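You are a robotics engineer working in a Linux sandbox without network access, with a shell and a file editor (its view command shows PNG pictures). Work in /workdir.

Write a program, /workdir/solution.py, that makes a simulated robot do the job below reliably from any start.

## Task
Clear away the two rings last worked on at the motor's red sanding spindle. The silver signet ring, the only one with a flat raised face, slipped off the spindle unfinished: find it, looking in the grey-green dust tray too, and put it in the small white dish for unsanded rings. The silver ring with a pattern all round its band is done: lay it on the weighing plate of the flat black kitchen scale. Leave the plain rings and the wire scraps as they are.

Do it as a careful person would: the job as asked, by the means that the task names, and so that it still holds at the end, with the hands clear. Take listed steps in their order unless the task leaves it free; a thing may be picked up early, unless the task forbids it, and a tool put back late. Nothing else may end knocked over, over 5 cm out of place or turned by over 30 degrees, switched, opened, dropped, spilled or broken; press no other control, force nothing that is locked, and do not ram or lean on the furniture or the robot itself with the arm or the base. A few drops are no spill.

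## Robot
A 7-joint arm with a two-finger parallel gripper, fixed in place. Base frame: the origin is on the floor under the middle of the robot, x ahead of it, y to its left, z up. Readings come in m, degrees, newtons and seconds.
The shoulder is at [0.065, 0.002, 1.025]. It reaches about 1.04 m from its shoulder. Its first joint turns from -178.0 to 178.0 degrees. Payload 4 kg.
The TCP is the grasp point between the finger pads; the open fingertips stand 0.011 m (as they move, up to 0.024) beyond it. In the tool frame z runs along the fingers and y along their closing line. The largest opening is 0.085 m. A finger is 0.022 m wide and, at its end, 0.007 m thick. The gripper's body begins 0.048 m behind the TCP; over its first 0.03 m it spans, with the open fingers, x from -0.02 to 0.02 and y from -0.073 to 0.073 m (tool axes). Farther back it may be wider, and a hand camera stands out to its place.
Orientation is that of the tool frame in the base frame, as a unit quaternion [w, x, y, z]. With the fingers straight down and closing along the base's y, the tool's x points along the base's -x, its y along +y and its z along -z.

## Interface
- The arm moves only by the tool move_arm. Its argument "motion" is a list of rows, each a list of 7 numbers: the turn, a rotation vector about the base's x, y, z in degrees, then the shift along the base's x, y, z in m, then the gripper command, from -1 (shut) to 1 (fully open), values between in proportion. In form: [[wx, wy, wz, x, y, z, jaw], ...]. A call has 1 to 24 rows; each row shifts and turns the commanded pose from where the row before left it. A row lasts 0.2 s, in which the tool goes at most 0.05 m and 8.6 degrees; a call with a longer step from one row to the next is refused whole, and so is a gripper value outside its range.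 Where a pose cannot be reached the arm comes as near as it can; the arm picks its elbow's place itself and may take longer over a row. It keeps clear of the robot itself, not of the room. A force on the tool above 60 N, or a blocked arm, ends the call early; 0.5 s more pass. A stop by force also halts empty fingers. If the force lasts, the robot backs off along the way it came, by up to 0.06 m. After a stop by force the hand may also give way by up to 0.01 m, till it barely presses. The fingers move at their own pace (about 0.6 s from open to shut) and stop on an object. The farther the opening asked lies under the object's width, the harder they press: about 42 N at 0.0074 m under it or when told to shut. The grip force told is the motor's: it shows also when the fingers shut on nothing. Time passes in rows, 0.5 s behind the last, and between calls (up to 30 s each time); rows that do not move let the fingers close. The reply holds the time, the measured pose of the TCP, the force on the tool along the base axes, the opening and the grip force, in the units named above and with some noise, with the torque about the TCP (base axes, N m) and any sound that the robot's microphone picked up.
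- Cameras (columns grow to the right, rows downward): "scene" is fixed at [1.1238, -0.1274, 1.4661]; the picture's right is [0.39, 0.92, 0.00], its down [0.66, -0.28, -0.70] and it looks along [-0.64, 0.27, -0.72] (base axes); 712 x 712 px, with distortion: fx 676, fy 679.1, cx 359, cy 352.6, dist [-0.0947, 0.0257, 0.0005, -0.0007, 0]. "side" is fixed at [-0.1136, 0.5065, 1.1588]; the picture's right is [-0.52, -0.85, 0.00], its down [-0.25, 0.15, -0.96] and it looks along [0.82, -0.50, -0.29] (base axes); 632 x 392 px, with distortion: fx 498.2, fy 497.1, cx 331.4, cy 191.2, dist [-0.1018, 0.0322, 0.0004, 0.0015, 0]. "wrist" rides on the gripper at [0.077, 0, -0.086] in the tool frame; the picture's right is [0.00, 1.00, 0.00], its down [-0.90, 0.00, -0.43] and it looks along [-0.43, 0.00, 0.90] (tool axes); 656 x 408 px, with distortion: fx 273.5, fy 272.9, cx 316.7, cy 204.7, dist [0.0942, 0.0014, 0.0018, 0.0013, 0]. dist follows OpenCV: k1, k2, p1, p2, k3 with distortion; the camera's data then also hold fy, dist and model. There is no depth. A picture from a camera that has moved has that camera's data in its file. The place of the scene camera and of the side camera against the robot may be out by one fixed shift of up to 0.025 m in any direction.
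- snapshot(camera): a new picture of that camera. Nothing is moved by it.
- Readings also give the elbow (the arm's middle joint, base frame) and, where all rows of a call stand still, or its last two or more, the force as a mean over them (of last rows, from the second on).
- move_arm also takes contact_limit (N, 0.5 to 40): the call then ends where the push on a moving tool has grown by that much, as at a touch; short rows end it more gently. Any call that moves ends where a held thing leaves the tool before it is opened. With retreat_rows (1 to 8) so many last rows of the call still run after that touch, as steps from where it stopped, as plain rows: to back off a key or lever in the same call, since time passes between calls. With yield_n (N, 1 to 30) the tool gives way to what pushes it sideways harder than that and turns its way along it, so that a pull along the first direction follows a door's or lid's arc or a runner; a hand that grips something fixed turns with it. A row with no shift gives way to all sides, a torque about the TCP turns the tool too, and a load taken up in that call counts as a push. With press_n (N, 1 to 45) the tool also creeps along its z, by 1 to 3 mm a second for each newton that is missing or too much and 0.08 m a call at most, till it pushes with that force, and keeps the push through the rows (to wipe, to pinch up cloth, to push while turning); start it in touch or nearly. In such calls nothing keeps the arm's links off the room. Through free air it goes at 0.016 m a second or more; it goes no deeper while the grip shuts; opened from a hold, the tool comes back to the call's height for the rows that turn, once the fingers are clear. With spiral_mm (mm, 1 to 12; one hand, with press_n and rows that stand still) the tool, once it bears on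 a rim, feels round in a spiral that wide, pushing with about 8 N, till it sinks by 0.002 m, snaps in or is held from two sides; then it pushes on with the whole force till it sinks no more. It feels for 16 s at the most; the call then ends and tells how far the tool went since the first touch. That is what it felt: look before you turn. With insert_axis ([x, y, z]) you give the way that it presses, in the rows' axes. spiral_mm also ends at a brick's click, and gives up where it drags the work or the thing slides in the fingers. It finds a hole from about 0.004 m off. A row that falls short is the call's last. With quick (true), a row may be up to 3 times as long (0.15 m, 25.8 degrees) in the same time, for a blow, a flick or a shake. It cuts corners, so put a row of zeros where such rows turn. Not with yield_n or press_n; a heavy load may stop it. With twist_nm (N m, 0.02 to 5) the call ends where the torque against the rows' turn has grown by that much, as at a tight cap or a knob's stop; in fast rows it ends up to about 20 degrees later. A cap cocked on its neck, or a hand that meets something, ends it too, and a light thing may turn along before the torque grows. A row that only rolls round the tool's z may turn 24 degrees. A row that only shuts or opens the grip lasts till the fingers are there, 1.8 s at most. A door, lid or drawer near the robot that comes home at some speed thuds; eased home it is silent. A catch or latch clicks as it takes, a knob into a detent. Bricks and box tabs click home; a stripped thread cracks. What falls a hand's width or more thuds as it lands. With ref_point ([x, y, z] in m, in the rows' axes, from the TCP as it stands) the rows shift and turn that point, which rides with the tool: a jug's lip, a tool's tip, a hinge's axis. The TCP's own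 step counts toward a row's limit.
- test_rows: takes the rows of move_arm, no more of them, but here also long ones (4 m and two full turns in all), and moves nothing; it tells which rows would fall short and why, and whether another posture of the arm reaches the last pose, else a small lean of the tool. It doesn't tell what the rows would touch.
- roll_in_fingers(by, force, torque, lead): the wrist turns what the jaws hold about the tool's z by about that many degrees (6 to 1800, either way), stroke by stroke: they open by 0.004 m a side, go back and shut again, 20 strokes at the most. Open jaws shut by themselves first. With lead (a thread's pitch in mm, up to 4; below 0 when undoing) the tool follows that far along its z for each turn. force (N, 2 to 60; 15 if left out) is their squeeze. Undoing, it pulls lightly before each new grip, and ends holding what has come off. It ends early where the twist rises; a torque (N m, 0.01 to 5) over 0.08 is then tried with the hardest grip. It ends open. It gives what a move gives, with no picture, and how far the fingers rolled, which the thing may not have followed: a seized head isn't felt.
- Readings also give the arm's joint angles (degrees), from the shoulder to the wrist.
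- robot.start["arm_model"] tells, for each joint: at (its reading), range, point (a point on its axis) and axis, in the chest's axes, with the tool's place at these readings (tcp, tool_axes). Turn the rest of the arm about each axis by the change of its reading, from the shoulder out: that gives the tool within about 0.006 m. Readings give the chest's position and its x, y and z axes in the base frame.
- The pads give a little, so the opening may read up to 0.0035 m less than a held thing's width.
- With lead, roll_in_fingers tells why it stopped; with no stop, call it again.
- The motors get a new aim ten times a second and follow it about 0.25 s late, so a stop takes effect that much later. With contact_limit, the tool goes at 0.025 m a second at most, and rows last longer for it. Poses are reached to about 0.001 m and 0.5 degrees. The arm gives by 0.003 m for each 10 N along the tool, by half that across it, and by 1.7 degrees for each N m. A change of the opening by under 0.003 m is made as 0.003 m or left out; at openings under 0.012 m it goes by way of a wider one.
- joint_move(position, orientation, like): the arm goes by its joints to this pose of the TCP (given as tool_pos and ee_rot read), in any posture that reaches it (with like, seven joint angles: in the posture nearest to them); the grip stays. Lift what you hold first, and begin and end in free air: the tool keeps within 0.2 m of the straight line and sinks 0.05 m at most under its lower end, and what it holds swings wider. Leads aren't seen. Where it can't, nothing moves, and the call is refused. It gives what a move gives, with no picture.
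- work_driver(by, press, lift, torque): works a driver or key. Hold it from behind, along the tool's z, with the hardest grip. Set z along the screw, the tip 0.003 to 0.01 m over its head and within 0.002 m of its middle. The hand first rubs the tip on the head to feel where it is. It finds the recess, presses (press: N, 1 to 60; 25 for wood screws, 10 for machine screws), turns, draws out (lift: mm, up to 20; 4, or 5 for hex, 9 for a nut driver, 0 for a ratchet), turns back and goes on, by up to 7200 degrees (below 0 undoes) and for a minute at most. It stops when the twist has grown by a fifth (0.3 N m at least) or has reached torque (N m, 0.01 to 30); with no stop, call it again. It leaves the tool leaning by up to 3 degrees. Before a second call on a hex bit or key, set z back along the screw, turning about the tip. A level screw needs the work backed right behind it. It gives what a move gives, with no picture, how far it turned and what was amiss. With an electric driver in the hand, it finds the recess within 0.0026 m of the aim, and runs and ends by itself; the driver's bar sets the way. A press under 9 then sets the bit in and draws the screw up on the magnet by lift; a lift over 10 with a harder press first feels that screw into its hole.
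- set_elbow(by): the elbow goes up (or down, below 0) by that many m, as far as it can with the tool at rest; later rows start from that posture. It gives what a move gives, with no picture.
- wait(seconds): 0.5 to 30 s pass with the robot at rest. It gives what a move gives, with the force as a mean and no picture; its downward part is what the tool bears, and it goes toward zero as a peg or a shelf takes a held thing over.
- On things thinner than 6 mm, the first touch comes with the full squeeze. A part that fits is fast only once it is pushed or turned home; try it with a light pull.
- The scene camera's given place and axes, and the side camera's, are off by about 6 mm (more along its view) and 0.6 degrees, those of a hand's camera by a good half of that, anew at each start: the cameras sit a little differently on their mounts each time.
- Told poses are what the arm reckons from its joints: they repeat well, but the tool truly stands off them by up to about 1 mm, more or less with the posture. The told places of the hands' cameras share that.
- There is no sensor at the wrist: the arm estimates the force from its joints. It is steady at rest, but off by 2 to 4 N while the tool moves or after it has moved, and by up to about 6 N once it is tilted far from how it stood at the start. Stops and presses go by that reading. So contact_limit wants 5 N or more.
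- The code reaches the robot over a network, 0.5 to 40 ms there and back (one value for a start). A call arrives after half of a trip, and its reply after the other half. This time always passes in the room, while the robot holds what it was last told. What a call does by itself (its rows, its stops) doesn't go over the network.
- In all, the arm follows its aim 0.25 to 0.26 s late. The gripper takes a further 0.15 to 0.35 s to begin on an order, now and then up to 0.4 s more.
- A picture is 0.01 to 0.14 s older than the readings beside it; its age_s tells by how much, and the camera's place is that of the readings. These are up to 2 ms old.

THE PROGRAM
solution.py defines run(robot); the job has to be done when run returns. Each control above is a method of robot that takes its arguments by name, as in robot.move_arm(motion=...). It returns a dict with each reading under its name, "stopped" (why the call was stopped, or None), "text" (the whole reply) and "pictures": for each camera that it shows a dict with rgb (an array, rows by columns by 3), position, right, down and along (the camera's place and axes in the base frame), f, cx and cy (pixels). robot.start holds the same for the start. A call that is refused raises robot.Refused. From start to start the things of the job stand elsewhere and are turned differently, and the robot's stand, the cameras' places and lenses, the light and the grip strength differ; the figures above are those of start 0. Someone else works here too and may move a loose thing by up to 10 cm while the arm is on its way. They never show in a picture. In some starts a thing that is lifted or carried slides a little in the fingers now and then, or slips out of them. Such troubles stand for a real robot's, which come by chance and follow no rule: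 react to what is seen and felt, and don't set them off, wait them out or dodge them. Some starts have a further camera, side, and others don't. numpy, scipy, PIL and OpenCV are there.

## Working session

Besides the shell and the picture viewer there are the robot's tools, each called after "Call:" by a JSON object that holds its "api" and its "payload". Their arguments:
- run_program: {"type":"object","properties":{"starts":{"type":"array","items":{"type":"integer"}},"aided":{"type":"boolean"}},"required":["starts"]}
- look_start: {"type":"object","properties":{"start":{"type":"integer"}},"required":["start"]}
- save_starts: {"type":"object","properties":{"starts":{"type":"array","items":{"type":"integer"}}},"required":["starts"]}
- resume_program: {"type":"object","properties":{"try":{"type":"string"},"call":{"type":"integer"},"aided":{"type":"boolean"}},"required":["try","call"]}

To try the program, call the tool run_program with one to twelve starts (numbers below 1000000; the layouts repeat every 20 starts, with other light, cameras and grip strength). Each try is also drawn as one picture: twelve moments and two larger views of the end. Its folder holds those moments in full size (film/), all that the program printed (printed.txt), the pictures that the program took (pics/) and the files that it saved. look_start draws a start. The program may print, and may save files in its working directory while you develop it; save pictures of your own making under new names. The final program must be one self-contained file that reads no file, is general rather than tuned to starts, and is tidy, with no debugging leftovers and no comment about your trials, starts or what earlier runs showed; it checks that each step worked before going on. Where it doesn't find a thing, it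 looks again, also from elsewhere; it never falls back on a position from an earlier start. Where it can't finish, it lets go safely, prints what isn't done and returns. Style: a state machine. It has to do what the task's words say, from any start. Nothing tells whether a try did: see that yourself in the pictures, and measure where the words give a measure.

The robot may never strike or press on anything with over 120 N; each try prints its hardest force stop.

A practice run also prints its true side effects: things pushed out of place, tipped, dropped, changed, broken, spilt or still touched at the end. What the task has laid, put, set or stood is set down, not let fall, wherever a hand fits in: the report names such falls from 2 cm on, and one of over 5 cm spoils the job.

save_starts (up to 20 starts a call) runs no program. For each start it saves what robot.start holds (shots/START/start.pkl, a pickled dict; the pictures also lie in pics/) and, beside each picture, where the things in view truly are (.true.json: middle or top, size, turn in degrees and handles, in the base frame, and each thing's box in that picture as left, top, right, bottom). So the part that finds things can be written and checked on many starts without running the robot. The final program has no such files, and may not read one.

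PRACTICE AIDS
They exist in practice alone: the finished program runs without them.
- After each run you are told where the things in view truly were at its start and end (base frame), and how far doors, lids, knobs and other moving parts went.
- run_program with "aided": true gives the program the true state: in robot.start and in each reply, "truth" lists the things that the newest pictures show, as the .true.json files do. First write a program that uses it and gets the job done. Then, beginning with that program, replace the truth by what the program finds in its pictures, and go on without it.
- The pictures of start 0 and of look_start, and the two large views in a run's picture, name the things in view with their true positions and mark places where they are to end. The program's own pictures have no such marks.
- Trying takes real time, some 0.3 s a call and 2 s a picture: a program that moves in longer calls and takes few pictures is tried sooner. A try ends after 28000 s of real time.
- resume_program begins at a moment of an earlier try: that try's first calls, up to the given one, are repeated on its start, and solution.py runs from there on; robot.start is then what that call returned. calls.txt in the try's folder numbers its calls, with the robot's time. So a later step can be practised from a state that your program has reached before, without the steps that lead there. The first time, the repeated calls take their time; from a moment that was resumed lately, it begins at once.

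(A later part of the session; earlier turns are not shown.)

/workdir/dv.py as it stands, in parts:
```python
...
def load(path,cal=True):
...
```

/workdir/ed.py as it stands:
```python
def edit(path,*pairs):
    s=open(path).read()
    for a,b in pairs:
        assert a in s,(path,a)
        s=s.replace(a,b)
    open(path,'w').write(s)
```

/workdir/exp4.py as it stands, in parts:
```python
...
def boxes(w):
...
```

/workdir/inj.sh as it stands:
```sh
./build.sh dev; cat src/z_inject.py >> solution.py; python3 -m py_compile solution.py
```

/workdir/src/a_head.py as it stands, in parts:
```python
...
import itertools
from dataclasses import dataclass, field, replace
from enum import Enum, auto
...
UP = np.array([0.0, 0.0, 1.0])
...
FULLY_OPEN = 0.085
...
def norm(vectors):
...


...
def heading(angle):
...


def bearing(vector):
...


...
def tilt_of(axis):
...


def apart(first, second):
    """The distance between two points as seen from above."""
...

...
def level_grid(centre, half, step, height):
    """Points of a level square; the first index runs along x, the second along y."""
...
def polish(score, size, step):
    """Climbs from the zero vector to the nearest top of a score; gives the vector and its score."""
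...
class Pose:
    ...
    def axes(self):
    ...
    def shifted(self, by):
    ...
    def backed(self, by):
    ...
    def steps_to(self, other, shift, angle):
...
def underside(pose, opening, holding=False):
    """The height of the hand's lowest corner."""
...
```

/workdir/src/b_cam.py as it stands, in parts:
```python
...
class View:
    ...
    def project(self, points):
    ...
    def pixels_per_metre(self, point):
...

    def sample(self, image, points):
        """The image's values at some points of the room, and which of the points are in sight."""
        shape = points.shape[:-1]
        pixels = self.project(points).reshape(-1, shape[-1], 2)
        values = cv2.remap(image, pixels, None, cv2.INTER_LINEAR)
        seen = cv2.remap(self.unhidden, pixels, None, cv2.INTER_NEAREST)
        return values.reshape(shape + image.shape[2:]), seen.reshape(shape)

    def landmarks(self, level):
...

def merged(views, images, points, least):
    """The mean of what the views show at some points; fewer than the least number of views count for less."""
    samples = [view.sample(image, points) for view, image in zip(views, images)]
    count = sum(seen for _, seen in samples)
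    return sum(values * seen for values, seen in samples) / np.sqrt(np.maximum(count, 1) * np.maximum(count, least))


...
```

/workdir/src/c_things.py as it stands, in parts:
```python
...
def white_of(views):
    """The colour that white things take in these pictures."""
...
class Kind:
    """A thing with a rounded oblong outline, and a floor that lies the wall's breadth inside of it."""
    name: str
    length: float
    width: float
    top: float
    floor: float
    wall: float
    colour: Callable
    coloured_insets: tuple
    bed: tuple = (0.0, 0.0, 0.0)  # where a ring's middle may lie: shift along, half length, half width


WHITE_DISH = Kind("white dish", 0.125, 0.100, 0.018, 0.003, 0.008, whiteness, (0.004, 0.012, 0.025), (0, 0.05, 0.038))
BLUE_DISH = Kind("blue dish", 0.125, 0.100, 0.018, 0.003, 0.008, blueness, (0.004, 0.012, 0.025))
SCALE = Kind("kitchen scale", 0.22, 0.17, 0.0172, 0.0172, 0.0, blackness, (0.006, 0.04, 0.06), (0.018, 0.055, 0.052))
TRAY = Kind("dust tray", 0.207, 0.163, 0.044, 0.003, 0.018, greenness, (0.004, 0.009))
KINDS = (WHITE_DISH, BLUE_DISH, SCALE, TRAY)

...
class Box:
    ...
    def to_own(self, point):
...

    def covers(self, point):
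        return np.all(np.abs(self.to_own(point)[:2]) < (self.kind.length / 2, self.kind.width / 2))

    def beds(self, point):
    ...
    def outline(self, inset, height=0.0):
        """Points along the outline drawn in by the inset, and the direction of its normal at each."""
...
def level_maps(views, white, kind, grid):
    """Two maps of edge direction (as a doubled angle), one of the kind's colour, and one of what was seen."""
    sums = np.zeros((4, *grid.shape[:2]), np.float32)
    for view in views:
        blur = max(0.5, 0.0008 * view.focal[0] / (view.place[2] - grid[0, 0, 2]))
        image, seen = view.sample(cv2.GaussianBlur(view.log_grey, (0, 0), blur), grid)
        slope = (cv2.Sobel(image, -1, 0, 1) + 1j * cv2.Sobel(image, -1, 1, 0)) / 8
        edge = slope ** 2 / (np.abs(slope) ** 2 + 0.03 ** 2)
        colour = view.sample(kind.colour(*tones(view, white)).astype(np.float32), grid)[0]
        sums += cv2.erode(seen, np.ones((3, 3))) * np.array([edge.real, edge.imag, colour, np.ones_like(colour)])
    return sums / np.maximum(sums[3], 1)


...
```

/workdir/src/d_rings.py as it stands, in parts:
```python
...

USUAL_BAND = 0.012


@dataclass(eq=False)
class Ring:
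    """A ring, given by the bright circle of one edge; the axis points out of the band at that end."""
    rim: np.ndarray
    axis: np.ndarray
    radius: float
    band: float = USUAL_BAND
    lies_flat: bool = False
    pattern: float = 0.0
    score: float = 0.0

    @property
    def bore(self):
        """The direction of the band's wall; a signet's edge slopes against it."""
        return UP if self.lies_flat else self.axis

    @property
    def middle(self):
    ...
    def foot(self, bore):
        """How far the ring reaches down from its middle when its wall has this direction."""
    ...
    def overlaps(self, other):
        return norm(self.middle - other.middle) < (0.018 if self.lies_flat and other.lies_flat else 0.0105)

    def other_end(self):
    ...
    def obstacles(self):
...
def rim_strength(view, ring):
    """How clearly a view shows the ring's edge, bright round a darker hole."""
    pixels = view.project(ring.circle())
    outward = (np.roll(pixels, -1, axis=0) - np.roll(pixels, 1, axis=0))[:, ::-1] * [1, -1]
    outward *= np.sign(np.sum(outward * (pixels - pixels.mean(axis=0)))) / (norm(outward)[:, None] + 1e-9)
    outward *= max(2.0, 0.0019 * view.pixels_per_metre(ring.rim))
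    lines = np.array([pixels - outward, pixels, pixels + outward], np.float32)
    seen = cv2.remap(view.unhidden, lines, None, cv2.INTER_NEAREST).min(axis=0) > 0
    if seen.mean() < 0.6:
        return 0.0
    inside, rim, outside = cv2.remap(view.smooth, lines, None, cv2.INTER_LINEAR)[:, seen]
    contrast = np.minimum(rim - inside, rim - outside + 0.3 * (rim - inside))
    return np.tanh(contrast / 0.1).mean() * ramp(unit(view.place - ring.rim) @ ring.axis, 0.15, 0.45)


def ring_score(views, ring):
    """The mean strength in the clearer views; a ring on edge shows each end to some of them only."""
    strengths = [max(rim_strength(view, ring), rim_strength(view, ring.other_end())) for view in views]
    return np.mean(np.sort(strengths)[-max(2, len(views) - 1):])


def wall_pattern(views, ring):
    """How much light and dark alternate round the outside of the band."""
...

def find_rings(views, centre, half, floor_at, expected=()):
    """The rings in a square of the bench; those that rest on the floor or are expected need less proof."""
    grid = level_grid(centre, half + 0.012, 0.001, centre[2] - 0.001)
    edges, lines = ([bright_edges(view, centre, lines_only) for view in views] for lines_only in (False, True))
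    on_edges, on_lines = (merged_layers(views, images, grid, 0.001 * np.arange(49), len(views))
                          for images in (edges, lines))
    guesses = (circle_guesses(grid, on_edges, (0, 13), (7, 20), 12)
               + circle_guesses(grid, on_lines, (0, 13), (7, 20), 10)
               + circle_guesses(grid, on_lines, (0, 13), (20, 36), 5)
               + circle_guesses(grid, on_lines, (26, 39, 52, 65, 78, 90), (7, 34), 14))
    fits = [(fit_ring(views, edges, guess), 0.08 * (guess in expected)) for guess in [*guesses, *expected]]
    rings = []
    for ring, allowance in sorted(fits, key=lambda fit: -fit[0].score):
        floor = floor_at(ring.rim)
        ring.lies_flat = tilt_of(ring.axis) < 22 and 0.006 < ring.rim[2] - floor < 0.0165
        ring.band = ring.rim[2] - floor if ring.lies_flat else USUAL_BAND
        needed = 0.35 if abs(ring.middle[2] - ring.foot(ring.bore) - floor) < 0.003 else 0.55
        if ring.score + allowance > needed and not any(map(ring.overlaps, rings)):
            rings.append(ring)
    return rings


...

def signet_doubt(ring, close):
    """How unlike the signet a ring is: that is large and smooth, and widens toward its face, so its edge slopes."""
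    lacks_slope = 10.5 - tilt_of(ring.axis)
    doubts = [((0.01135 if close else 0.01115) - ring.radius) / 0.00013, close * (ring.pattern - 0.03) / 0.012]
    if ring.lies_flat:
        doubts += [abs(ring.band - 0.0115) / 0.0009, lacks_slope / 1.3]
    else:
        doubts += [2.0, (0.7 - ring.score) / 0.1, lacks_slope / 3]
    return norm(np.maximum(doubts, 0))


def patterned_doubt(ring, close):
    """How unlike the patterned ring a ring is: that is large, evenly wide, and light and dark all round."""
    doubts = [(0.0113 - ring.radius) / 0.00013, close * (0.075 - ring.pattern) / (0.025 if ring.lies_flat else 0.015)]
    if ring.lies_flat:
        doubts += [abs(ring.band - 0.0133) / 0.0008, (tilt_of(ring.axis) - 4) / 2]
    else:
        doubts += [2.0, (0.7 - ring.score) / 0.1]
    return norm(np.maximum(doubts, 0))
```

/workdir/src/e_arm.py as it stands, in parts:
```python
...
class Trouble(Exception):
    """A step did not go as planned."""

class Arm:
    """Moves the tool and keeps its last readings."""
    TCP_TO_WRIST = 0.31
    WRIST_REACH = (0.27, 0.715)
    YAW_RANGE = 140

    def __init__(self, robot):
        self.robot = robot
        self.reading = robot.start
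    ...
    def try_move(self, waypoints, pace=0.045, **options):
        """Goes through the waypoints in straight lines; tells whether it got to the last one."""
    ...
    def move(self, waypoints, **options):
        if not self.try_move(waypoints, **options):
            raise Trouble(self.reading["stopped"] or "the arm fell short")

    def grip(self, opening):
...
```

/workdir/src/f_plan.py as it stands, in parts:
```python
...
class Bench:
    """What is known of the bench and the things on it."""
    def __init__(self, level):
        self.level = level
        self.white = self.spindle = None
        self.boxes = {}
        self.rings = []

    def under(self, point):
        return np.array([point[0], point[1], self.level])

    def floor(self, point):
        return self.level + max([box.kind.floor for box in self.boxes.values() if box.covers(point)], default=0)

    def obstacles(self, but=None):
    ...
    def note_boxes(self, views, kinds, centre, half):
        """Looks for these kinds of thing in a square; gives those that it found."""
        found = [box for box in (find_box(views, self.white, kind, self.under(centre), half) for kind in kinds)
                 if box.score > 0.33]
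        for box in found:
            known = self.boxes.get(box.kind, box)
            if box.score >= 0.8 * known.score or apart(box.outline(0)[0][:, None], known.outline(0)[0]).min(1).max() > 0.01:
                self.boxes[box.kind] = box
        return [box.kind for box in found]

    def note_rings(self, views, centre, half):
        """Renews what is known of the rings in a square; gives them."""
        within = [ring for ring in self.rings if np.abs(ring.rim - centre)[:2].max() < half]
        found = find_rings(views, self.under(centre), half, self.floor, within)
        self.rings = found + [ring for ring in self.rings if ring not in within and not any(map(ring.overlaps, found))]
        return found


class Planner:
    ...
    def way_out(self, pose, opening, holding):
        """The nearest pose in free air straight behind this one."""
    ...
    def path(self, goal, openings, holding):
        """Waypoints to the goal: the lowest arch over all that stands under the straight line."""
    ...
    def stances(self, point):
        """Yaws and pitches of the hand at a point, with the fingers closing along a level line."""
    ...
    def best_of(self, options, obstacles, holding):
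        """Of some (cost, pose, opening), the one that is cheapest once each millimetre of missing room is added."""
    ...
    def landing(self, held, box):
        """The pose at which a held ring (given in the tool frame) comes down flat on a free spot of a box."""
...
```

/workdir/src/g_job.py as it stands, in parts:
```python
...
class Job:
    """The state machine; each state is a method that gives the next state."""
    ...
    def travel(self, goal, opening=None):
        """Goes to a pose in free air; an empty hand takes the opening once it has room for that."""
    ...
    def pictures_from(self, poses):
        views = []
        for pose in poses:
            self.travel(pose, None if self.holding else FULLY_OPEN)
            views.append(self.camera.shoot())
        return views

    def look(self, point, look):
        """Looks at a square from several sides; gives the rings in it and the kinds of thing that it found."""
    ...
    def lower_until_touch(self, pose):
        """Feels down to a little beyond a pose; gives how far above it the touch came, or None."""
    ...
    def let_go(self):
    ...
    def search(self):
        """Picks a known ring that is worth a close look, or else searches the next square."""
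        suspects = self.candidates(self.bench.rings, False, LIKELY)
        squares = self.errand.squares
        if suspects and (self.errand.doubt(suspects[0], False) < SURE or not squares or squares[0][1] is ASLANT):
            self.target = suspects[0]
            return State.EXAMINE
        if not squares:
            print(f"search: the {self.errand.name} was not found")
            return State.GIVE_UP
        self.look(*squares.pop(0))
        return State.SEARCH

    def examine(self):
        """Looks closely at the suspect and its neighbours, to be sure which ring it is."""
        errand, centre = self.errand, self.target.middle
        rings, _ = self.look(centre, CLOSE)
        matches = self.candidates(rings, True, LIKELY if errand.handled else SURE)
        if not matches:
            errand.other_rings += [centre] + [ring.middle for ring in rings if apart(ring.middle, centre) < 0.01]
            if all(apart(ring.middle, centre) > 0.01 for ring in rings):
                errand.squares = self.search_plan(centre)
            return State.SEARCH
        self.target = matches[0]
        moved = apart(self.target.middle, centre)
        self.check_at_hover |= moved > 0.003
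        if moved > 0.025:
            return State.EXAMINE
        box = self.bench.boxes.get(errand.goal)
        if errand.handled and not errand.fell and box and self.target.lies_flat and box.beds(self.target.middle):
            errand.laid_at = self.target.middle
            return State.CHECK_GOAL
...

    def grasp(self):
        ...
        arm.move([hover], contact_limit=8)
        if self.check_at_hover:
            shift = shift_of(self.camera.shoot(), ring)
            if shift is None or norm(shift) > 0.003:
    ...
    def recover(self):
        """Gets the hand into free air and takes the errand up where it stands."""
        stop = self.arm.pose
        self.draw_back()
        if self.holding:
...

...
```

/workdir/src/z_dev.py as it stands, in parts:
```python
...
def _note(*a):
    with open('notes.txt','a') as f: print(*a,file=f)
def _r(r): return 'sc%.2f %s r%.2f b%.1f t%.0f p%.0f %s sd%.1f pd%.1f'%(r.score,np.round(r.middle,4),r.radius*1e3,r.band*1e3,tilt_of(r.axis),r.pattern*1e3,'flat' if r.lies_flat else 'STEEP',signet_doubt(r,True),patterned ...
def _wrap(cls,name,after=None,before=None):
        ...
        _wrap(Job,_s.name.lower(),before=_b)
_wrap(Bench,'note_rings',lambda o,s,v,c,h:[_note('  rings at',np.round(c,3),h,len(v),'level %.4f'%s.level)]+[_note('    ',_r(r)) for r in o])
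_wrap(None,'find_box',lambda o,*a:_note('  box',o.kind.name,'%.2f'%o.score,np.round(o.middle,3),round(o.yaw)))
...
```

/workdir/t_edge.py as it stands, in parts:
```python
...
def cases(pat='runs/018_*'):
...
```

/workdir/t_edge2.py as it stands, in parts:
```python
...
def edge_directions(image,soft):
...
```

```bash
cd /workdir && cp -r src src_bak1 && python3 - <<'E'
from ed import edit
edit('src/b_cam.py',
('''    def sample(self, image, points):
        """The image's values at some points of the room, and which of the points are in sight."""
        shape = points.shape[:-1]
        pixels = self.project(points).reshape(-1, shape[-1], 2)
        values = cv2.remap(image, pixels, None, cv2.INTER_LINEAR)
        seen = cv2.remap(self.unhidden, pixels, None, cv2.INTER_NEAREST)
        return values.reshape(shape + image.shape[2:]), seen.reshape(shape)
''','''    def read(self, image, pixels):
        """The image's values at some pixels, and which of them are not hidden."""
        shape = pixels.shape[:-1]
        pixels = pixels.reshape(-1, shape[-1], 2).astype(np.float32)
        values = cv2.remap(image, pixels, None, cv2.INTER_LINEAR)
        seen = cv2.remap(self.unhidden, pixels, None, cv2.INTER_NEAREST)
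        return values.reshape(shape + image.shape[2:]), seen.reshape(shape)

    def sample(self, image, points):
        """The same for some points of the room."""
        return self.read(image, self.project(points))
'''),
('''def merged(views''','''def edge_directions(image, faint):
    """Each pixel's slope as a doubled angle from the first index toward the second; faint slopes count for less."""
    slope = (cv2.Sobel(image, -1, 0, 1) + 1j * cv2.Sobel(image, -1, 1, 0)) / 8
    edge = slope ** 2 / (np.abs(slope) ** 2 + faint ** 2)
    return np.dstack([edge.real, edge.imag]).astype(np.float32)


def merged(views'''))
edit('src/c_things.py',
('''        slope = (cv2.Sobel(image, -1, 0, 1) + 1j * cv2.Sobel(image, -1, 1, 0)) / 8
        edge = slope ** 2 / (np.abs(slope) ** 2 + 0.03 ** 2)
''','''        edges = np.moveaxis(edge_directions(image, 0.03), -1, 0)
'''),
('np.array([edge.real, edge.imag, colour,','np.array([*edges, colour,'),
('''    coloured_insets: tuple
''','''    coloured_insets: tuple
    least_score: float
'''),
('''WHITE_DISH = Kind("white dish", 0.125, 0.100, 0.018, 0.003, 0.008, whiteness, (0.004, 0.012, 0.025), (0, 0.05, 0.038))
BLUE_DISH = Kind("blue dish", 0.125, 0.100, 0.018, 0.003, 0.008, blueness, (0.004, 0.012, 0.025))
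SCALE = Kind("kitchen scale", 0.22, 0.17, 0.0172, 0.0172, 0.0, blackness, (0.006, 0.04, 0.06), (0.018, 0.055, 0.052))
TRAY = Kind("dust tray", 0.207, 0.163, 0.044, 0.003, 0.018, greenness, (0.004, 0.009))
''','''WHITE_DISH = Kind("white dish", 0.125, 0.100, 0.018, 0.003, 0.008, whiteness, (0.004, 0.012, 0.025), 0.6,
                  bed=(0, 0.05, 0.038))
BLUE_DISH = Kind("blue dish", 0.125, 0.100, 0.018, 0.003, 0.008, blueness, (0.004, 0.012, 0.025), 0.5)
SCALE = Kind("kitchen scale", 0.22, 0.17, 0.0172, 0.0172, 0.0, blackness, (0.006, 0.04, 0.06), 0.4,
             bed=(0.018, 0.055, 0.052))
TRAY = Kind("dust tray", 0.207, 0.163, 0.044, 0.003, 0.018, greenness, (0.004, 0.009), 0.33)
'''),
('''    def covers(self, point):
        return np.all(np.abs(self.to_own(point)[:2]) < (self.kind.length / 2, self.kind.width / 2))
''','''    def covers(self, points):
        return np.all(np.abs(self.to_own(points)[..., :2]) < (self.kind.length / 2, self.kind.width / 2), axis=-1)
'''))
edit('src/d_rings.py',
('''USUAL_BAND = 0.012
''','''USUAL_BAND = 0.012
LARGE_RADIUS = 0.0117

# The outline of a ring on edge, round its near end and over its far end: angle from the line of sight, depth in bands.
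OUTLINE = np.array([*((angle, 0.5) for angle in range(-90, 271, 18)), (-90, 0),
                    *((angle, -0.5) for angle in range(-90, 91, 18)), (90, 0), (90, 0.5)])
'''),
('''    lies_flat: bool = False
''','''    lies_flat: bool = False
    on_edge: bool = False
'''),
('''        return norm(self.middle - other.middle) < (0.018 if self.lies_flat and other.lies_flat else 0.0105)
''','''        both_free = all(ring.lies_flat or ring.on_edge for ring in (self, other))
        return norm(self.middle - other.middle) < (0.018 if both_free else 0.0105)
'''),
('''    lines = np.array([pixels - outward, pixels, pixels + outward], np.float32)
    seen = cv2.remap(view.unhidden, lines, None, cv2.INTER_NEAREST).min(axis=0) > 0
    if seen.mean() < 0.6:
        return 0.0
    inside, rim, outside = cv2.remap(view.smooth, lines, None, cv2.INTER_LINEAR)[:, seen]
''','''    values, seen = view.read(view.smooth, np.array([pixels - outward, pixels, pixels + outward]))
    seen = seen.all(axis=0)
    if seen.mean() < 0.6:
        return 0.0
    inside, rim, outside = values[:, seen]
'''),
('a ring on edge shows each end','a steep ring shows each end'),
('''def find_rings(views, centre, half, floor_at, expected=()):
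''','''def outline_match(views, images, middles, yaw, band):
    """How well rings on edge at these places fit the views' edges; edges that all run one way count for less."""
    axis, angles, total = heading(yaw), np.radians(OUTLINE[:, :1]), 0
    for view, image in zip(views, images):
        sight = (view.place - middles)[:, None]
        side = np.cross(axis, sight) / norm(np.cross(axis, sight))[..., None]
        outward = np.cos(angles) * np.cross(side, axis) + np.sin(angles) * side
        along = band * OUTLINE[:, 1:] * np.sign(sight @ axis)[..., None] * axis
        pixels = view.project(middles[:, None] + LARGE_RADIUS * outward + along)
        steps = np.diff(pixels, axis=1) @ [1j, 1]
        values, seen = view.read(image, (pixels[:, 1:] + pixels[:, :-1]) / 2)
        edges = values @ [1, 1j] * seen * np.abs(steps) / (np.abs(steps).sum(axis=1, keepdims=True) + 1e-6)
        total -= np.sum(edges * np.exp(-2j * np.angle(steps)), axis=1).real + 0.5 * np.abs(edges.sum(axis=1))
    return total / len(views)


def fit_ring_on_edge(views, images, middle, yaw):
    def match(by):
        band = USUAL_BAND + 0.001 * np.clip(by[3], -2.5, 2.5)
        return outline_match(views, images, middle + 0.001 * np.array([[by[0], by[1], 0]]), yaw + 5 * by[2], band)[0]

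    by, top = polish(match, 4, 0.8)
    axis = heading(yaw + 5 * by[2])
    ring = Ring(middle + 0.001 * np.r_[by[:2], 0] + USUAL_BAND / 2 * axis, axis, LARGE_RADIUS - 0.0005, on_edge=True)
    return replace(ring, score=1.6 * top, pattern=wall_pattern(views, ring))


def rings_on_edge(views, centre, half, floor_at):
    """A ring that stands on edge has no bright circle, so it is found by its outline."""
    def edges(view, spread):
        scale = view.pixels_per_metre(centre)
        image = cv2.GaussianBlur(view.log_grey, (0, 0), max(0.6, 0.0004 * scale))
        return cv2.GaussianBlur(edge_directions(image, 0.015), (0, 0), spread * scale)

    coarse, fine = ([edges(view, spread) for view in views] for spread in (0.0007, 0.0004))
    grid, yaws = level_grid(centre, half, 0.002, 0.0), np.arange(0, 180, 15)
    grid[..., 2] = floor_at(grid) + LARGE_RADIUS
    matches = np.array([outline_match(views, coarse, grid.reshape(-1, 3), yaw, USUAL_BAND) for yaw in yaws])
    best, index = (layer.reshape(grid.shape[:2]) for layer in (matches.max(axis=0), matches.argmax(axis=0)))
    peaks = sorted(zip(*np.nonzero(best == ndimage.maximum_filter(best, 7))), key=lambda peak: -best[peak])[:5]
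    rings = [fit_ring_on_edge(views, fine, grid[peak], yaws[index[peak]]) for peak in peaks]
    return [ring for ring in rings if ring.score > 0.46]


def find_rings(views, centre, half, floor_at, expected=(), also_on_edge=False):
'''),
('(26, 39, 52, 65, 78, 90)','(26, 39, 52, 65, 78)'),
('''for guess in [*guesses, *expected]]
''','''for guess in [*guesses, *expected]]
    if also_on_edge:
        fits += [(ring, 0) for ring in rings_on_edge(views, centre, half, floor_at)]
'''))
edit('src/f_plan.py',
('''    def floor(self, point):
        return self.level + max([box.kind.floor for box in self.boxes.values() if box.covers(point)], default=0)
''','''    def floor(self, points):
        floors = [box.kind.floor * box.covers(points) for box in self.boxes.values()]
        return self.level + np.max(floors, axis=0, initial=0)
'''),
('if box.score > 0.33]','if box.score > box.kind.least_score]'))
E
cat > t_edge4.py <<'E'
from t_edge import *
from S import *
def fmt(r,c): return '[%s sc%.2f d%.0f t%.0f r%.1f p%.0f sd%.1f pd%.1f]'%('EDGE' if r.on_edge else 'flat' if r.lies_flat else 'lean',r.score,1e3*apart(r.middle,c),tilt_of(r.axis),r.radius*1e3,r.pattern*1e3,signet_doubt(r,True),patterned_doubt(r,True))
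last=None
for run,tag,vs,t,level in cases():
    if run!=last:
        cam,V,level,T=load(run); b=Bench(level); b.white=white_of(V[:7]); b.note_boxes(V[:7],KINDS,np.array([0.6,0.17,0]),0.45); last=run
    c=np.array(t['centre']); t0=time.time()
    R=find_rings(vs,b.under(c+[0.011,-0.007,0]),0.07 if tag[1]=='C' else 0.1,b.floor,(),True)
    print(run[-2:],tag[:3],t['tilt'],*[fmt(r,c) for r in R if apart(r.middle,c)<0.02 or r.on_edge],'%.0fs'%(time.time()-t0))
E
python3 t_edge4.py
```

```text
02 ECs 90 [EDGE sc0.74 d1 t90 r11.2 p19 sd2.3 pd4.3] 3s
02 EWs 90 [EDGE sc0.66 d1 t90 r11.2 p16 sd2.3 pd4.5] 6s
02 ECs 90 [EDGE sc0.68 d0 t90 r11.2 p24 sd2.3 pd4.0] 3s
02 EWs 90 [EDGE sc0.56 d2 t90 r11.2 p48 sd3.1 pd3.1] 6s
02 ECs 90 [EDGE sc0.89 d1 t90 r11.2 p28 sd2.3 pd3.8] 4s
02 EWs 90 [EDGE sc0.98 d1 t90 r11.2 p23 sd2.3 pd4.1] [EDGE sc0.47 d59 t90 r11.2 p25 sd3.3 pd4.6] 6s
02 ECs 90 [EDGE sc0.69 d1 t90 r11.2 p24 sd2.3 pd4.0] 4s
02 EWs 90 [EDGE sc0.80 d1 t90 r11.2 p16 sd2.3 pd4.5] 7s
02 ECs 90 [EDGE sc0.77 d1 t90 r11.2 p25 sd2.3 pd3.9] 3s
02 EWs 90 [EDGE sc0.90 d1 t90 r11.2 p21 sd2.3 pd4.2] 6s
02 ECp 90 [EDGE sc0.70 d1 t90 r11.2 p210 sd15.1 pd2.1] 4s
02 EWp 90 [EDGE sc0.65 d1 t90 r11.2 p159 sd11.0 pd2.2] 6s
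02 ECp 90 [EDGE sc0.71 d1 t90 r11.2 p212 sd15.3 pd2.1] 3s
02 EWp 90 [EDGE sc0.62 d2 t90 r11.2 p178 sd12.6 pd2.3] 6s
02 ECp 90 [EDGE sc0.83 d2 t90 r11.2 p221 sd16.1 pd2.1] 4s
02 EWp 90 [EDGE sc0.70 d3 t90 r11.2 p96 sd6.0 pd2.1] [EDGE sc0.55 d116 t90 r11.2 p34 sd2.8 pd3.8] 7s
02 ECp 90 [EDGE sc0.70 d1 t90 r11.2 p142 sd9.7 pd2.1] 4s
02 EWp 90 [EDGE sc0.70 d2 t90 r11.2 p116 sd7.5 pd2.1] 6s
02 ECp 90 [EDGE sc0.77 d1 t90 r11.2 p189 sd13.4 pd2.1] 4s
02 EWp 90 [EDGE sc0.82 d0 t90 r11.2 p146 sd9.9 pd2.1] 6s
07 ECs 90 [EDGE sc0.66 d1 t90 r11.2 p20 sd2.3 pd4.2] 3s
07 EWs 90 [EDGE sc0.56 d3 t90 r11.2 p21 sd2.7 pd4.4] [EDGE sc0.48 d148 t90 r11.2 p41 sd3.3 pd3.8] 5s
07 ECs 90 [EDGE sc0.78 d1 t90 r11.2 p23 sd2.3 pd4.1] 3s
07 EWs 90 [EDGE sc0.57 d2 t90 r11.2 p22 sd2.7 pd4.4] 5s
07 ECs 90 [EDGE sc1.04 d1 t90 r11.2 p37 sd2.4 pd3.3] 3s
07 EWs 90 [EDGE sc0.93 d1 t90 r11.2 p32 sd2.3 pd3.6] 5s
07 ECs 90 [EDGE sc0.61 d1 t90 r11.2 p21 sd2.5 pd4.3] 3s
07 EWs 90 [EDGE sc0.63 d2 t90 r11.2 p19 sd2.4 pd4.4] 5s
07 ECs 90 [EDGE sc0.93 d0 t90 r11.2 p33 sd2.3 pd3.5] 3s
07 EWs 90 [EDGE sc0.79 d0 t90 r11.2 p21 sd2.3 pd4.2] [EDGE sc0.63 d82 t90 r11.2 p140 sd9.5 pd2.2] 5s
07 ECp 91 [EDGE sc0.61 d1 t90 r11.2 p150 sd10.3 pd2.3] 3s
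07 EWp 91 [EDGE sc0.56 d0 t90 r11.2 p95 sd6.0 pd2.6] 5s
07 ECp 90 [EDGE sc0.62 d1 t90 r11.2 p193 sd13.8 pd2.3] 3s
07 EWp 90 [EDGE sc0.55 d2 t90 r11.2 p185 sd13.2 pd2.6] 5s
07 ECp 90 [EDGE sc0.85 d2 t90 r11.2 p105 sd6.7 pd2.1] 3s
07 EWp 90 [EDGE sc0.79 d1 t90 r11.2 p136 sd9.1 pd2.1] 5s
07 ECp 90 [EDGE sc0.69 d1 t90 r11.2 p175 sd12.3 pd2.1] 3s
07 EWp 90 [EDGE sc0.75 d2 t90 r11.2 p162 sd11.2 pd2.1] 5s
13 ECs 89 [EDGE sc0.63 d1 t90 r11.2 p11 sd2.4 pd4.8] 3s
13 EWs 89 [EDGE sc0.56 d1 t90 r11.2 p6 sd2.7 pd5.3] 5s
13 ECs 90 [EDGE sc0.78 d1 t90 r11.2 p14 sd2.3 pd4.6] 2s
13 EWs 90 [EDGE sc0.66 d1 t90 r11.2 p22 sd2.3 pd4.2] 5s
13 ECs 90 [EDGE sc1.02 d1 t90 r11.2 p19 sd2.3 pd4.3] 3s
13 EWs 90 [EDGE sc0.82 d1 t90 r11.2 p18 sd2.3 pd4.3] 5s
13 ECs 90 [EDGE sc0.65 d1 t90 r11.2 p10 sd2.4 pd4.9] 3s
13 EWs 90 5s
13 ECs 90 [EDGE sc0.86 d1 t90 r11.2 p25 sd2.3 pd3.9] 3s
13 EWs 90 [EDGE sc0.96 d1 t90 r11.2 p22 sd2.3 pd4.2] 5s
13 ECp 0 [flat sc0.96 d1 t1 r11.5 p160 sd13.2 pd0.6] 3s
13 EWp 0 [flat sc0.71 d1 t1 r11.4 p109 sd10.0 pd0.9] 5s
13 ECp 90 [EDGE sc0.59 d1 t90 r11.2 p123 sd8.1 pd2.4] 3s
13 EWp 90 [EDGE sc0.59 d1 t90 r11.2 p78 sd4.7 pd2.4] 5s
13 ECp 90 [EDGE sc0.98 d1 t90 r11.2 p187 sd13.3 pd2.1] 3s
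13 EWp 90 [EDGE sc0.66 d1 t90 r11.2 p130 sd8.7 pd2.2] 5s
13 ECp 90 [EDGE sc0.60 d1 t90 r11.2 p114 sd7.4 pd2.3] 3s
13 EWp 90 [EDGE sc0.56 d1 t90 r11.2 p70 sd4.3 pd2.6] 5s
13 ECp 90 [EDGE sc0.75 d1 t90 r11.2 p192 sd13.7 pd2.1] 3s
13 EWp 90 [EDGE sc0.77 d1 t90 r11.2 p158 sd10.9 pd2.1] [EDGE sc0.50 d84 t90 r11.2 p120 sd8.1 pd3.0] [EDGE sc0.48 d72 t90 r11.2 p98 sd6.5 pd3.1] 5s
```

```bash
cd /workdir && python3 - <<'E'
from ed import edit
edit('src/d_rings.py',
('''def signet_doubt(ring, close):
    """How unlike the signet a ring is: that is large and smooth, and widens toward its face, so its edge slopes."""
''','''def outline_doubt(ring, close):
    """A ring on edge shows little of its size, and a faint outline may be no ring at all."""
    return max(2.0, (0.62 - ring.score) / (0.02 if close else 0.04))


def signet_doubt(ring, close):
    """How unlike the signet a ring is: that is large and smooth, and widens toward its face, so its edge slopes."""
    if ring.on_edge:
        return np.hypot(outline_doubt(ring, close), close * max(0, ring.pattern - 0.04) / 0.012)
'''),
('''light and dark all round."""
''','''light and dark all round."""
    if ring.on_edge:
        return np.hypot(outline_doubt(ring, close), close * max(0, 0.11 - ring.pattern) / 0.015)
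'''),
('def find_rings(views, centre, half, floor_at, expected=(), also_on_edge=False):','def find_rings(views, centre, half, floor_at, expected, also_on_edge):'),
('''for guess in [*guesses, *expected]]
''','''for guess in [*guesses, *expected]
            if not guess.on_edge]
'''))
edit('src/e_arm.py',
('''class Arm:''','''class FellShort(Trouble):
    """The arm could not reach a pose."""


class Arm:'''),
('''            raise Trouble(self.reading["stopped"] or "the arm fell short")
''','''            raise Trouble(self.reading["stopped"]) if self.reading["stopped"] else FellShort("the arm fell short")
'''))
edit('src/a_head.py',('from dataclasses','from contextlib import suppress\nfrom dataclasses'))
edit('src/f_plan.py',
('''        self.rings = []

''','''        self.rings = []
        self.rings_may_stand = False

'''),
('self.floor, within)','self.floor, within, self.rings_may_stand)'))
edit('src/g_job.py',
('''            self.travel(pose, None if self.holding else FULLY_OPEN)
''','''            with suppress(FellShort):
                self.travel(pose, None if self.holding else FULLY_OPEN)
'''),
('''        self.look(*squares.pop(0))
''','''        self.bench.rings_may_stand = True
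        self.look(*squares.pop(0))
'''),
('''            if all(apart(ring.middle, centre) > 0.01 for ring in rings):
''','''            if not self.target.on_edge and all(apart(ring.middle, centre) > 0.01 for ring in rings):
'''),
('''        if self.check_at_hover:
            shift''','''        if self.check_at_hover and not ring.on_edge:
            shift'''),
('''        stop = self.arm.pose
''','''        stop, self.bench.rings_may_stand = self.arm.pose, True
'''))
edit('src/z_dev.py',("'flat' if r.lies_flat else 'STEEP'","'flat' if r.lies_flat else 'EDGE' if r.on_edge else 'STEEP'"),
("lambda o,s,v,c,h:","lambda o,s,v,c,h:"))
E
cat > src/z_inject.py <<'E'

import os, re, copy
_N=int((re.findall(r'start(\d+)',os.getcwd()) or [0])[-1]); _SC=_N//1000%100; _rng=np.random.default_rng(_N)
_SLIP={0:('s',0.0),1:('s',0.45),2:('s',1.0),3:('p',0.0),4:('p',0.5),5:('p',0.8),12:('s',0.25),13:('p',0.2),14:('s',0.85),15:('p',0.65),40:('s',-1),41:('p',-1)}
_MOVE={6:('s',(-0.05,0.03)),7:('p',(-0.04,-0.09)),10:('s',(0.135,0.0)),11:('p',(0.03,0.09)),16:('s',(0.055,-0.025)),17:('p',(-0.06,0.03))}
_EDGE={21:('s',(0.01,0.0)),22:('s',(-0.04,0.025)),23:('s',(0.03,-0.15)),24:('s','goal'),25:('p',(0.0,0.0)),26:('p',(0.03,-0.13)),27:('p','goal'),28:('s',(0.04,-0.035)),29:('p',(0.09,-0.19))}
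_BELIEF={8:('s',(-0.06,0.06)),9:('p',(0.03,0.08)),18:('s',(0.015,0.01))}
_used=[]
_carry,_grasp=Job.carry,Job.grasp
def _due(j,table):
    if _SC in table and table[_SC][0]==j.errand.name[0] and not _used:
        _used.append(1); return table[_SC][1]
def _put(j,spot,tilt):
    spot=j.bench.under(spot); spot[2]=j.bench.floor(spot); held=j.held; want=_rng.uniform(-100,100); options=[]
    for st in j.planner.stances(spot):
        bore=st.axes@held.bore; pose=st.shifted(held.foot(bore)*UP-st.axes@held.middle); pose=pose.shifted(max(0,spot[2]-underside(pose,0))*UP)
        options.append((0.5*abs(tilt-tilt_of(bore))+0.02*abs(pose.yaw-bearing(spot)-want),pose,0.034))
    land=j.planner.best_of(options,j.bench.obstacles(),True)[0]
    j.travel(j.planner.way_out(land.backed(0.03),0.034,True)); j.lower_until_touch(land); return j.let_go().middle
def carry(j):
    f=_due(j,_SLIP)
    if f is not None:
        if f<0: f=_rng.uniform(0,1)
        goal=j.planner.way_out(j.planner.landing(j.held,j.bench.boxes[j.errand.goal]).backed(0.03),0.034,True)
        line=[j.arm.pose]
        for w in j.planner.path(goal,{j.arm.width},True): line+=line[-1].steps_to(w,0.01,3)
        k=int(f*(len(line)-1))
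        j.arm.move(line[2:k:3]+[line[k]]); j.arm.opening=0.04
        j.arm.try_move([line[min(k+6,len(line)-1)]],pace=0.02); j.arm.opening=0.0; j.arm.try_move([j.arm.pose]*3)
        _note('  INJECT slip at',np.round(line[k].at,3)); raise Trouble('injected slip')
    d=_due(j,_BELIEF)
    if d is not None:
        box=j.bench.boxes[j.errand.goal]; d=np.r_[d,0]
        for r in j.bench.rings:
            if box.covers(r.rim): r.rim=r.rim+d
        box.middle=box.middle+d; _note('  INJECT belief')
    return _carry(j)
def grasp(j):
    d=_due(j,_MOVE)
    if d is not None:
        back,rings,others=j.arm.pose,list(j.bench.rings),list(j.errand.other_rings)
        _grasp(j); c=_put(j,j.target.middle+np.r_[d,0],0)
        _note('  INJECT moved to',np.round(c,3)); j.travel(back,FULLY_OPEN)
        j.bench.rings,j.errand.other_rings,j.errand.handled=rings,others,False
    d=_due(j,_EDGE)
    if d is not None:
        pen=j.planner.penalty; j.planner.penalty=lambda p:pen(p)-0.5*(p.lean@heading(p.yaw-90))
        try: _grasp(j)
        finally: j.planner.__dict__.pop('penalty')
        held=j.held
        c=_put(j,j.bench.boxes[j.errand.goal].bed_middle if d=='goal' else j.target.middle+np.r_[d,0],90)
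        j.arm.grip(0.0); j.held=held; _note('  INJECT on edge at',np.round(c,3)); raise Trouble('injected slip, on edge')
    return _grasp(j)
Job.carry,Job.grasp=carry,grasp
E
bash inj.sh; python3 - <<'E'
from t_edge4 import *
E
true
```

```text
1469 solution.py
02 ECs 90 [EDGE sc0.74 d1 t90 r11.2 p19 sd2.0 pd6.4] 3s
02 EWs 90 [EDGE sc0.66 d1 t90 r11.2 p16 sd2.0 pd6.6] 5s
02 ECs 90 [EDGE sc0.68 d0 t90 r11.2 p24 sd2.0 pd6.1] 3s
02 EWs 90 [EDGE sc0.56 d2 t90 r11.2 p48 sd3.1 pd5.1] 5s
02 ECs 90 [EDGE sc0.89 d1 t90 r11.2 p28 sd2.0 pd5.8] 3s
02 EWs 90 [EDGE sc0.98 d1 t90 r11.2 p23 sd2.0 pd6.1] [EDGE sc0.47 d59 t90 r11.2 p25 sd7.7 pd9.6] 5s
02 ECs 90 [EDGE sc0.69 d1 t90 r11.2 p24 sd2.0 pd6.1] 4s
02 EWs 90 [EDGE sc0.80 d1 t90 r11.2 p16 sd2.0 pd6.6] 5s
02 ECs 90 [EDGE sc0.77 d1 t90 r11.2 p25 sd2.0 pd6.0] 3s
02 EWs 90 [EDGE sc0.90 d1 t90 r11.2 p21 sd2.0 pd6.3] 5s
02 ECp 90 [EDGE sc0.70 d1 t90 r11.2 p210 sd14.3 pd2.0] 3s
02 EWp 90 [EDGE sc0.65 d1 t90 r11.2 p159 sd10.2 pd2.0] 5s
02 ECp 90 [EDGE sc0.71 d1 t90 r11.2 p212 sd14.5 pd2.0] 3s
02 EWp 90 [EDGE sc0.62 d2 t90 r11.2 p178 sd11.7 pd2.0] 5s
02 ECp 90 [EDGE sc0.83 d2 t90 r11.2 p221 sd15.2 pd2.0] 3s
02 EWp 90 [EDGE sc0.70 d3 t90 r11.2 p96 sd5.1 pd2.2] [EDGE sc0.55 d116 t90 r11.2 p34 sd3.3 pd6.0] 6s
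02 ECp 90 [EDGE sc0.70 d1 t90 r11.2 p142 sd8.8 pd2.0] 3s
02 EWp 90 [EDGE sc0.70 d2 t90 r11.2 p116 sd6.6 pd2.0] 6s
02 ECp 90 [EDGE sc0.77 d1 t90 r11.2 p189 sd12.5 pd2.0] 3s
02 EWp 90 [EDGE sc0.82 d0 t90 r11.2 p146 sd9.0 pd2.0] 6s
07 ECs 90 [EDGE sc0.66 d1 t90 r11.2 p20 sd2.0 pd6.3] 3s
07 EWs 90 [EDGE sc0.56 d3 t90 r11.2 p21 sd2.8 pd6.6] [EDGE sc0.48 d148 t90 r11.2 p41 sd6.9 pd8.3] 5s
07 ECs 90 [EDGE sc0.78 d1 t90 r11.2 p23 sd2.0 pd6.2] 3s
07 EWs 90 [EDGE sc0.57 d2 t90 r11.2 p22 sd2.7 pd6.5] 5s
07 ECs 90 [EDGE sc1.04 d1 t90 r11.2 p37 sd2.0 pd5.2] 3s
07 EWs 90 [EDGE sc0.93 d1 t90 r11.2 p32 sd2.0 pd5.6] 5s
07 ECs 90 [EDGE sc0.61 d1 t90 r11.2 p21 sd2.0 pd6.3] 3s
07 EWs 90 [EDGE sc0.63 d2 t90 r11.2 p19 sd2.0 pd6.4] 5s
07 ECs 90 [EDGE sc0.93 d0 t90 r11.2 p33 sd2.0 pd5.5] 3s
07 EWs 90 [EDGE sc0.79 d0 t90 r11.2 p21 sd2.0 pd6.2] [EDGE sc0.63 d82 t90 r11.2 p140 sd8.6 pd2.0] 5s
07 ECp 91 [EDGE sc0.61 d1 t90 r11.2 p150 sd9.3 pd2.0] 3s
07 EWp 91 [EDGE sc0.56 d0 t90 r11.2 p95 sd5.4 pd3.1] 5s
07 ECp 90 [EDGE sc0.62 d1 t90 r11.2 p193 sd12.9 pd2.0] 3s
07 EWp 90 [EDGE sc0.55 d2 t90 r11.2 p185 sd12.6 pd3.7] 5s
07 ECp 90 [EDGE sc0.85 d2 t90 r11.2 p105 sd5.8 pd2.0] 3s
07 EWp 90 [EDGE sc0.79 d1 t90 r11.2 p136 sd8.2 pd2.0] 5s
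07 ECp 90 [EDGE sc0.69 d1 t90 r11.2 p175 sd11.5 pd2.0] 3s
07 EWp 90 [EDGE sc0.75 d2 t90 r11.2 p162 sd10.4 pd2.0] 5s
13 ECs 89 [EDGE sc0.63 d1 t90 r11.2 p11 sd2.0 pd6.9] 3s
13 EWs 89 [EDGE sc0.56 d1 t90 r11.2 p6 sd3.1 pd7.6] 5s
13 ECs 90 [EDGE sc0.78 d1 t90 r11.2 p14 sd2.0 pd6.7] 2s
13 EWs 90 [EDGE sc0.66 d1 t90 r11.2 p22 sd2.0 pd6.2] 5s
13 ECs 90 [EDGE sc1.02 d1 t90 r11.2 p19 sd2.0 pd6.4] 3s
13 EWs 90 [EDGE sc0.82 d1 t90 r11.2 p18 sd2.0 pd6.4] 5s
13 ECs 90 [EDGE sc0.65 d1 t90 r11.2 p10 sd2.0 pd7.0] 3s
13 EWs 90 5s
13 ECs 90 [EDGE sc0.86 d1 t90 r11.2 p25 sd2.0 pd6.0] 3s
13 EWs 90 [EDGE sc0.96 d1 t90 r11.2 p22 sd2.0 pd6.2] 5s
13 ECp 0 [flat sc0.96 d1 t1 r11.5 p160 sd13.2 pd0.6] 3s
13 EWp 0 [flat sc0.71 d1 t1 r11.4 p109 sd10.0 pd0.9] 5s
13 ECp 90 [EDGE sc0.59 d1 t90 r11.2 p123 sd7.2 pd2.0] 3s
13 EWp 90 [EDGE sc0.59 d1 t90 r11.2 p78 sd3.7 pd2.9] 5s
13 ECp 90 [EDGE sc0.98 d1 t90 r11.2 p187 sd12.4 pd2.0] 3s
13 EWp 90 [EDGE sc0.66 d1 t90 r11.2 p130 sd7.8 pd2.0] 5s
13 ECp 90 [EDGE sc0.60 d1 t90 r11.2 p114 sd6.5 pd2.0] 3s
13 EWp 90 [EDGE sc0.56 d1 t90 r11.2 p70 sd4.0 pd4.1] 5s
13 ECp 90 [EDGE sc0.75 d1 t90 r11.2 p192 sd12.9 pd2.0] 3s
13 EWp 90 [EDGE sc0.77 d1 t90 r11.2 p158 sd10.0 pd2.0] [EDGE sc0.50 d84 t90 r11.2 p120 sd9.1 pd6.2] [EDGE sc0.48 d72 t90 r11.2 p98 sd8.5 pd7.0] 5s
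```

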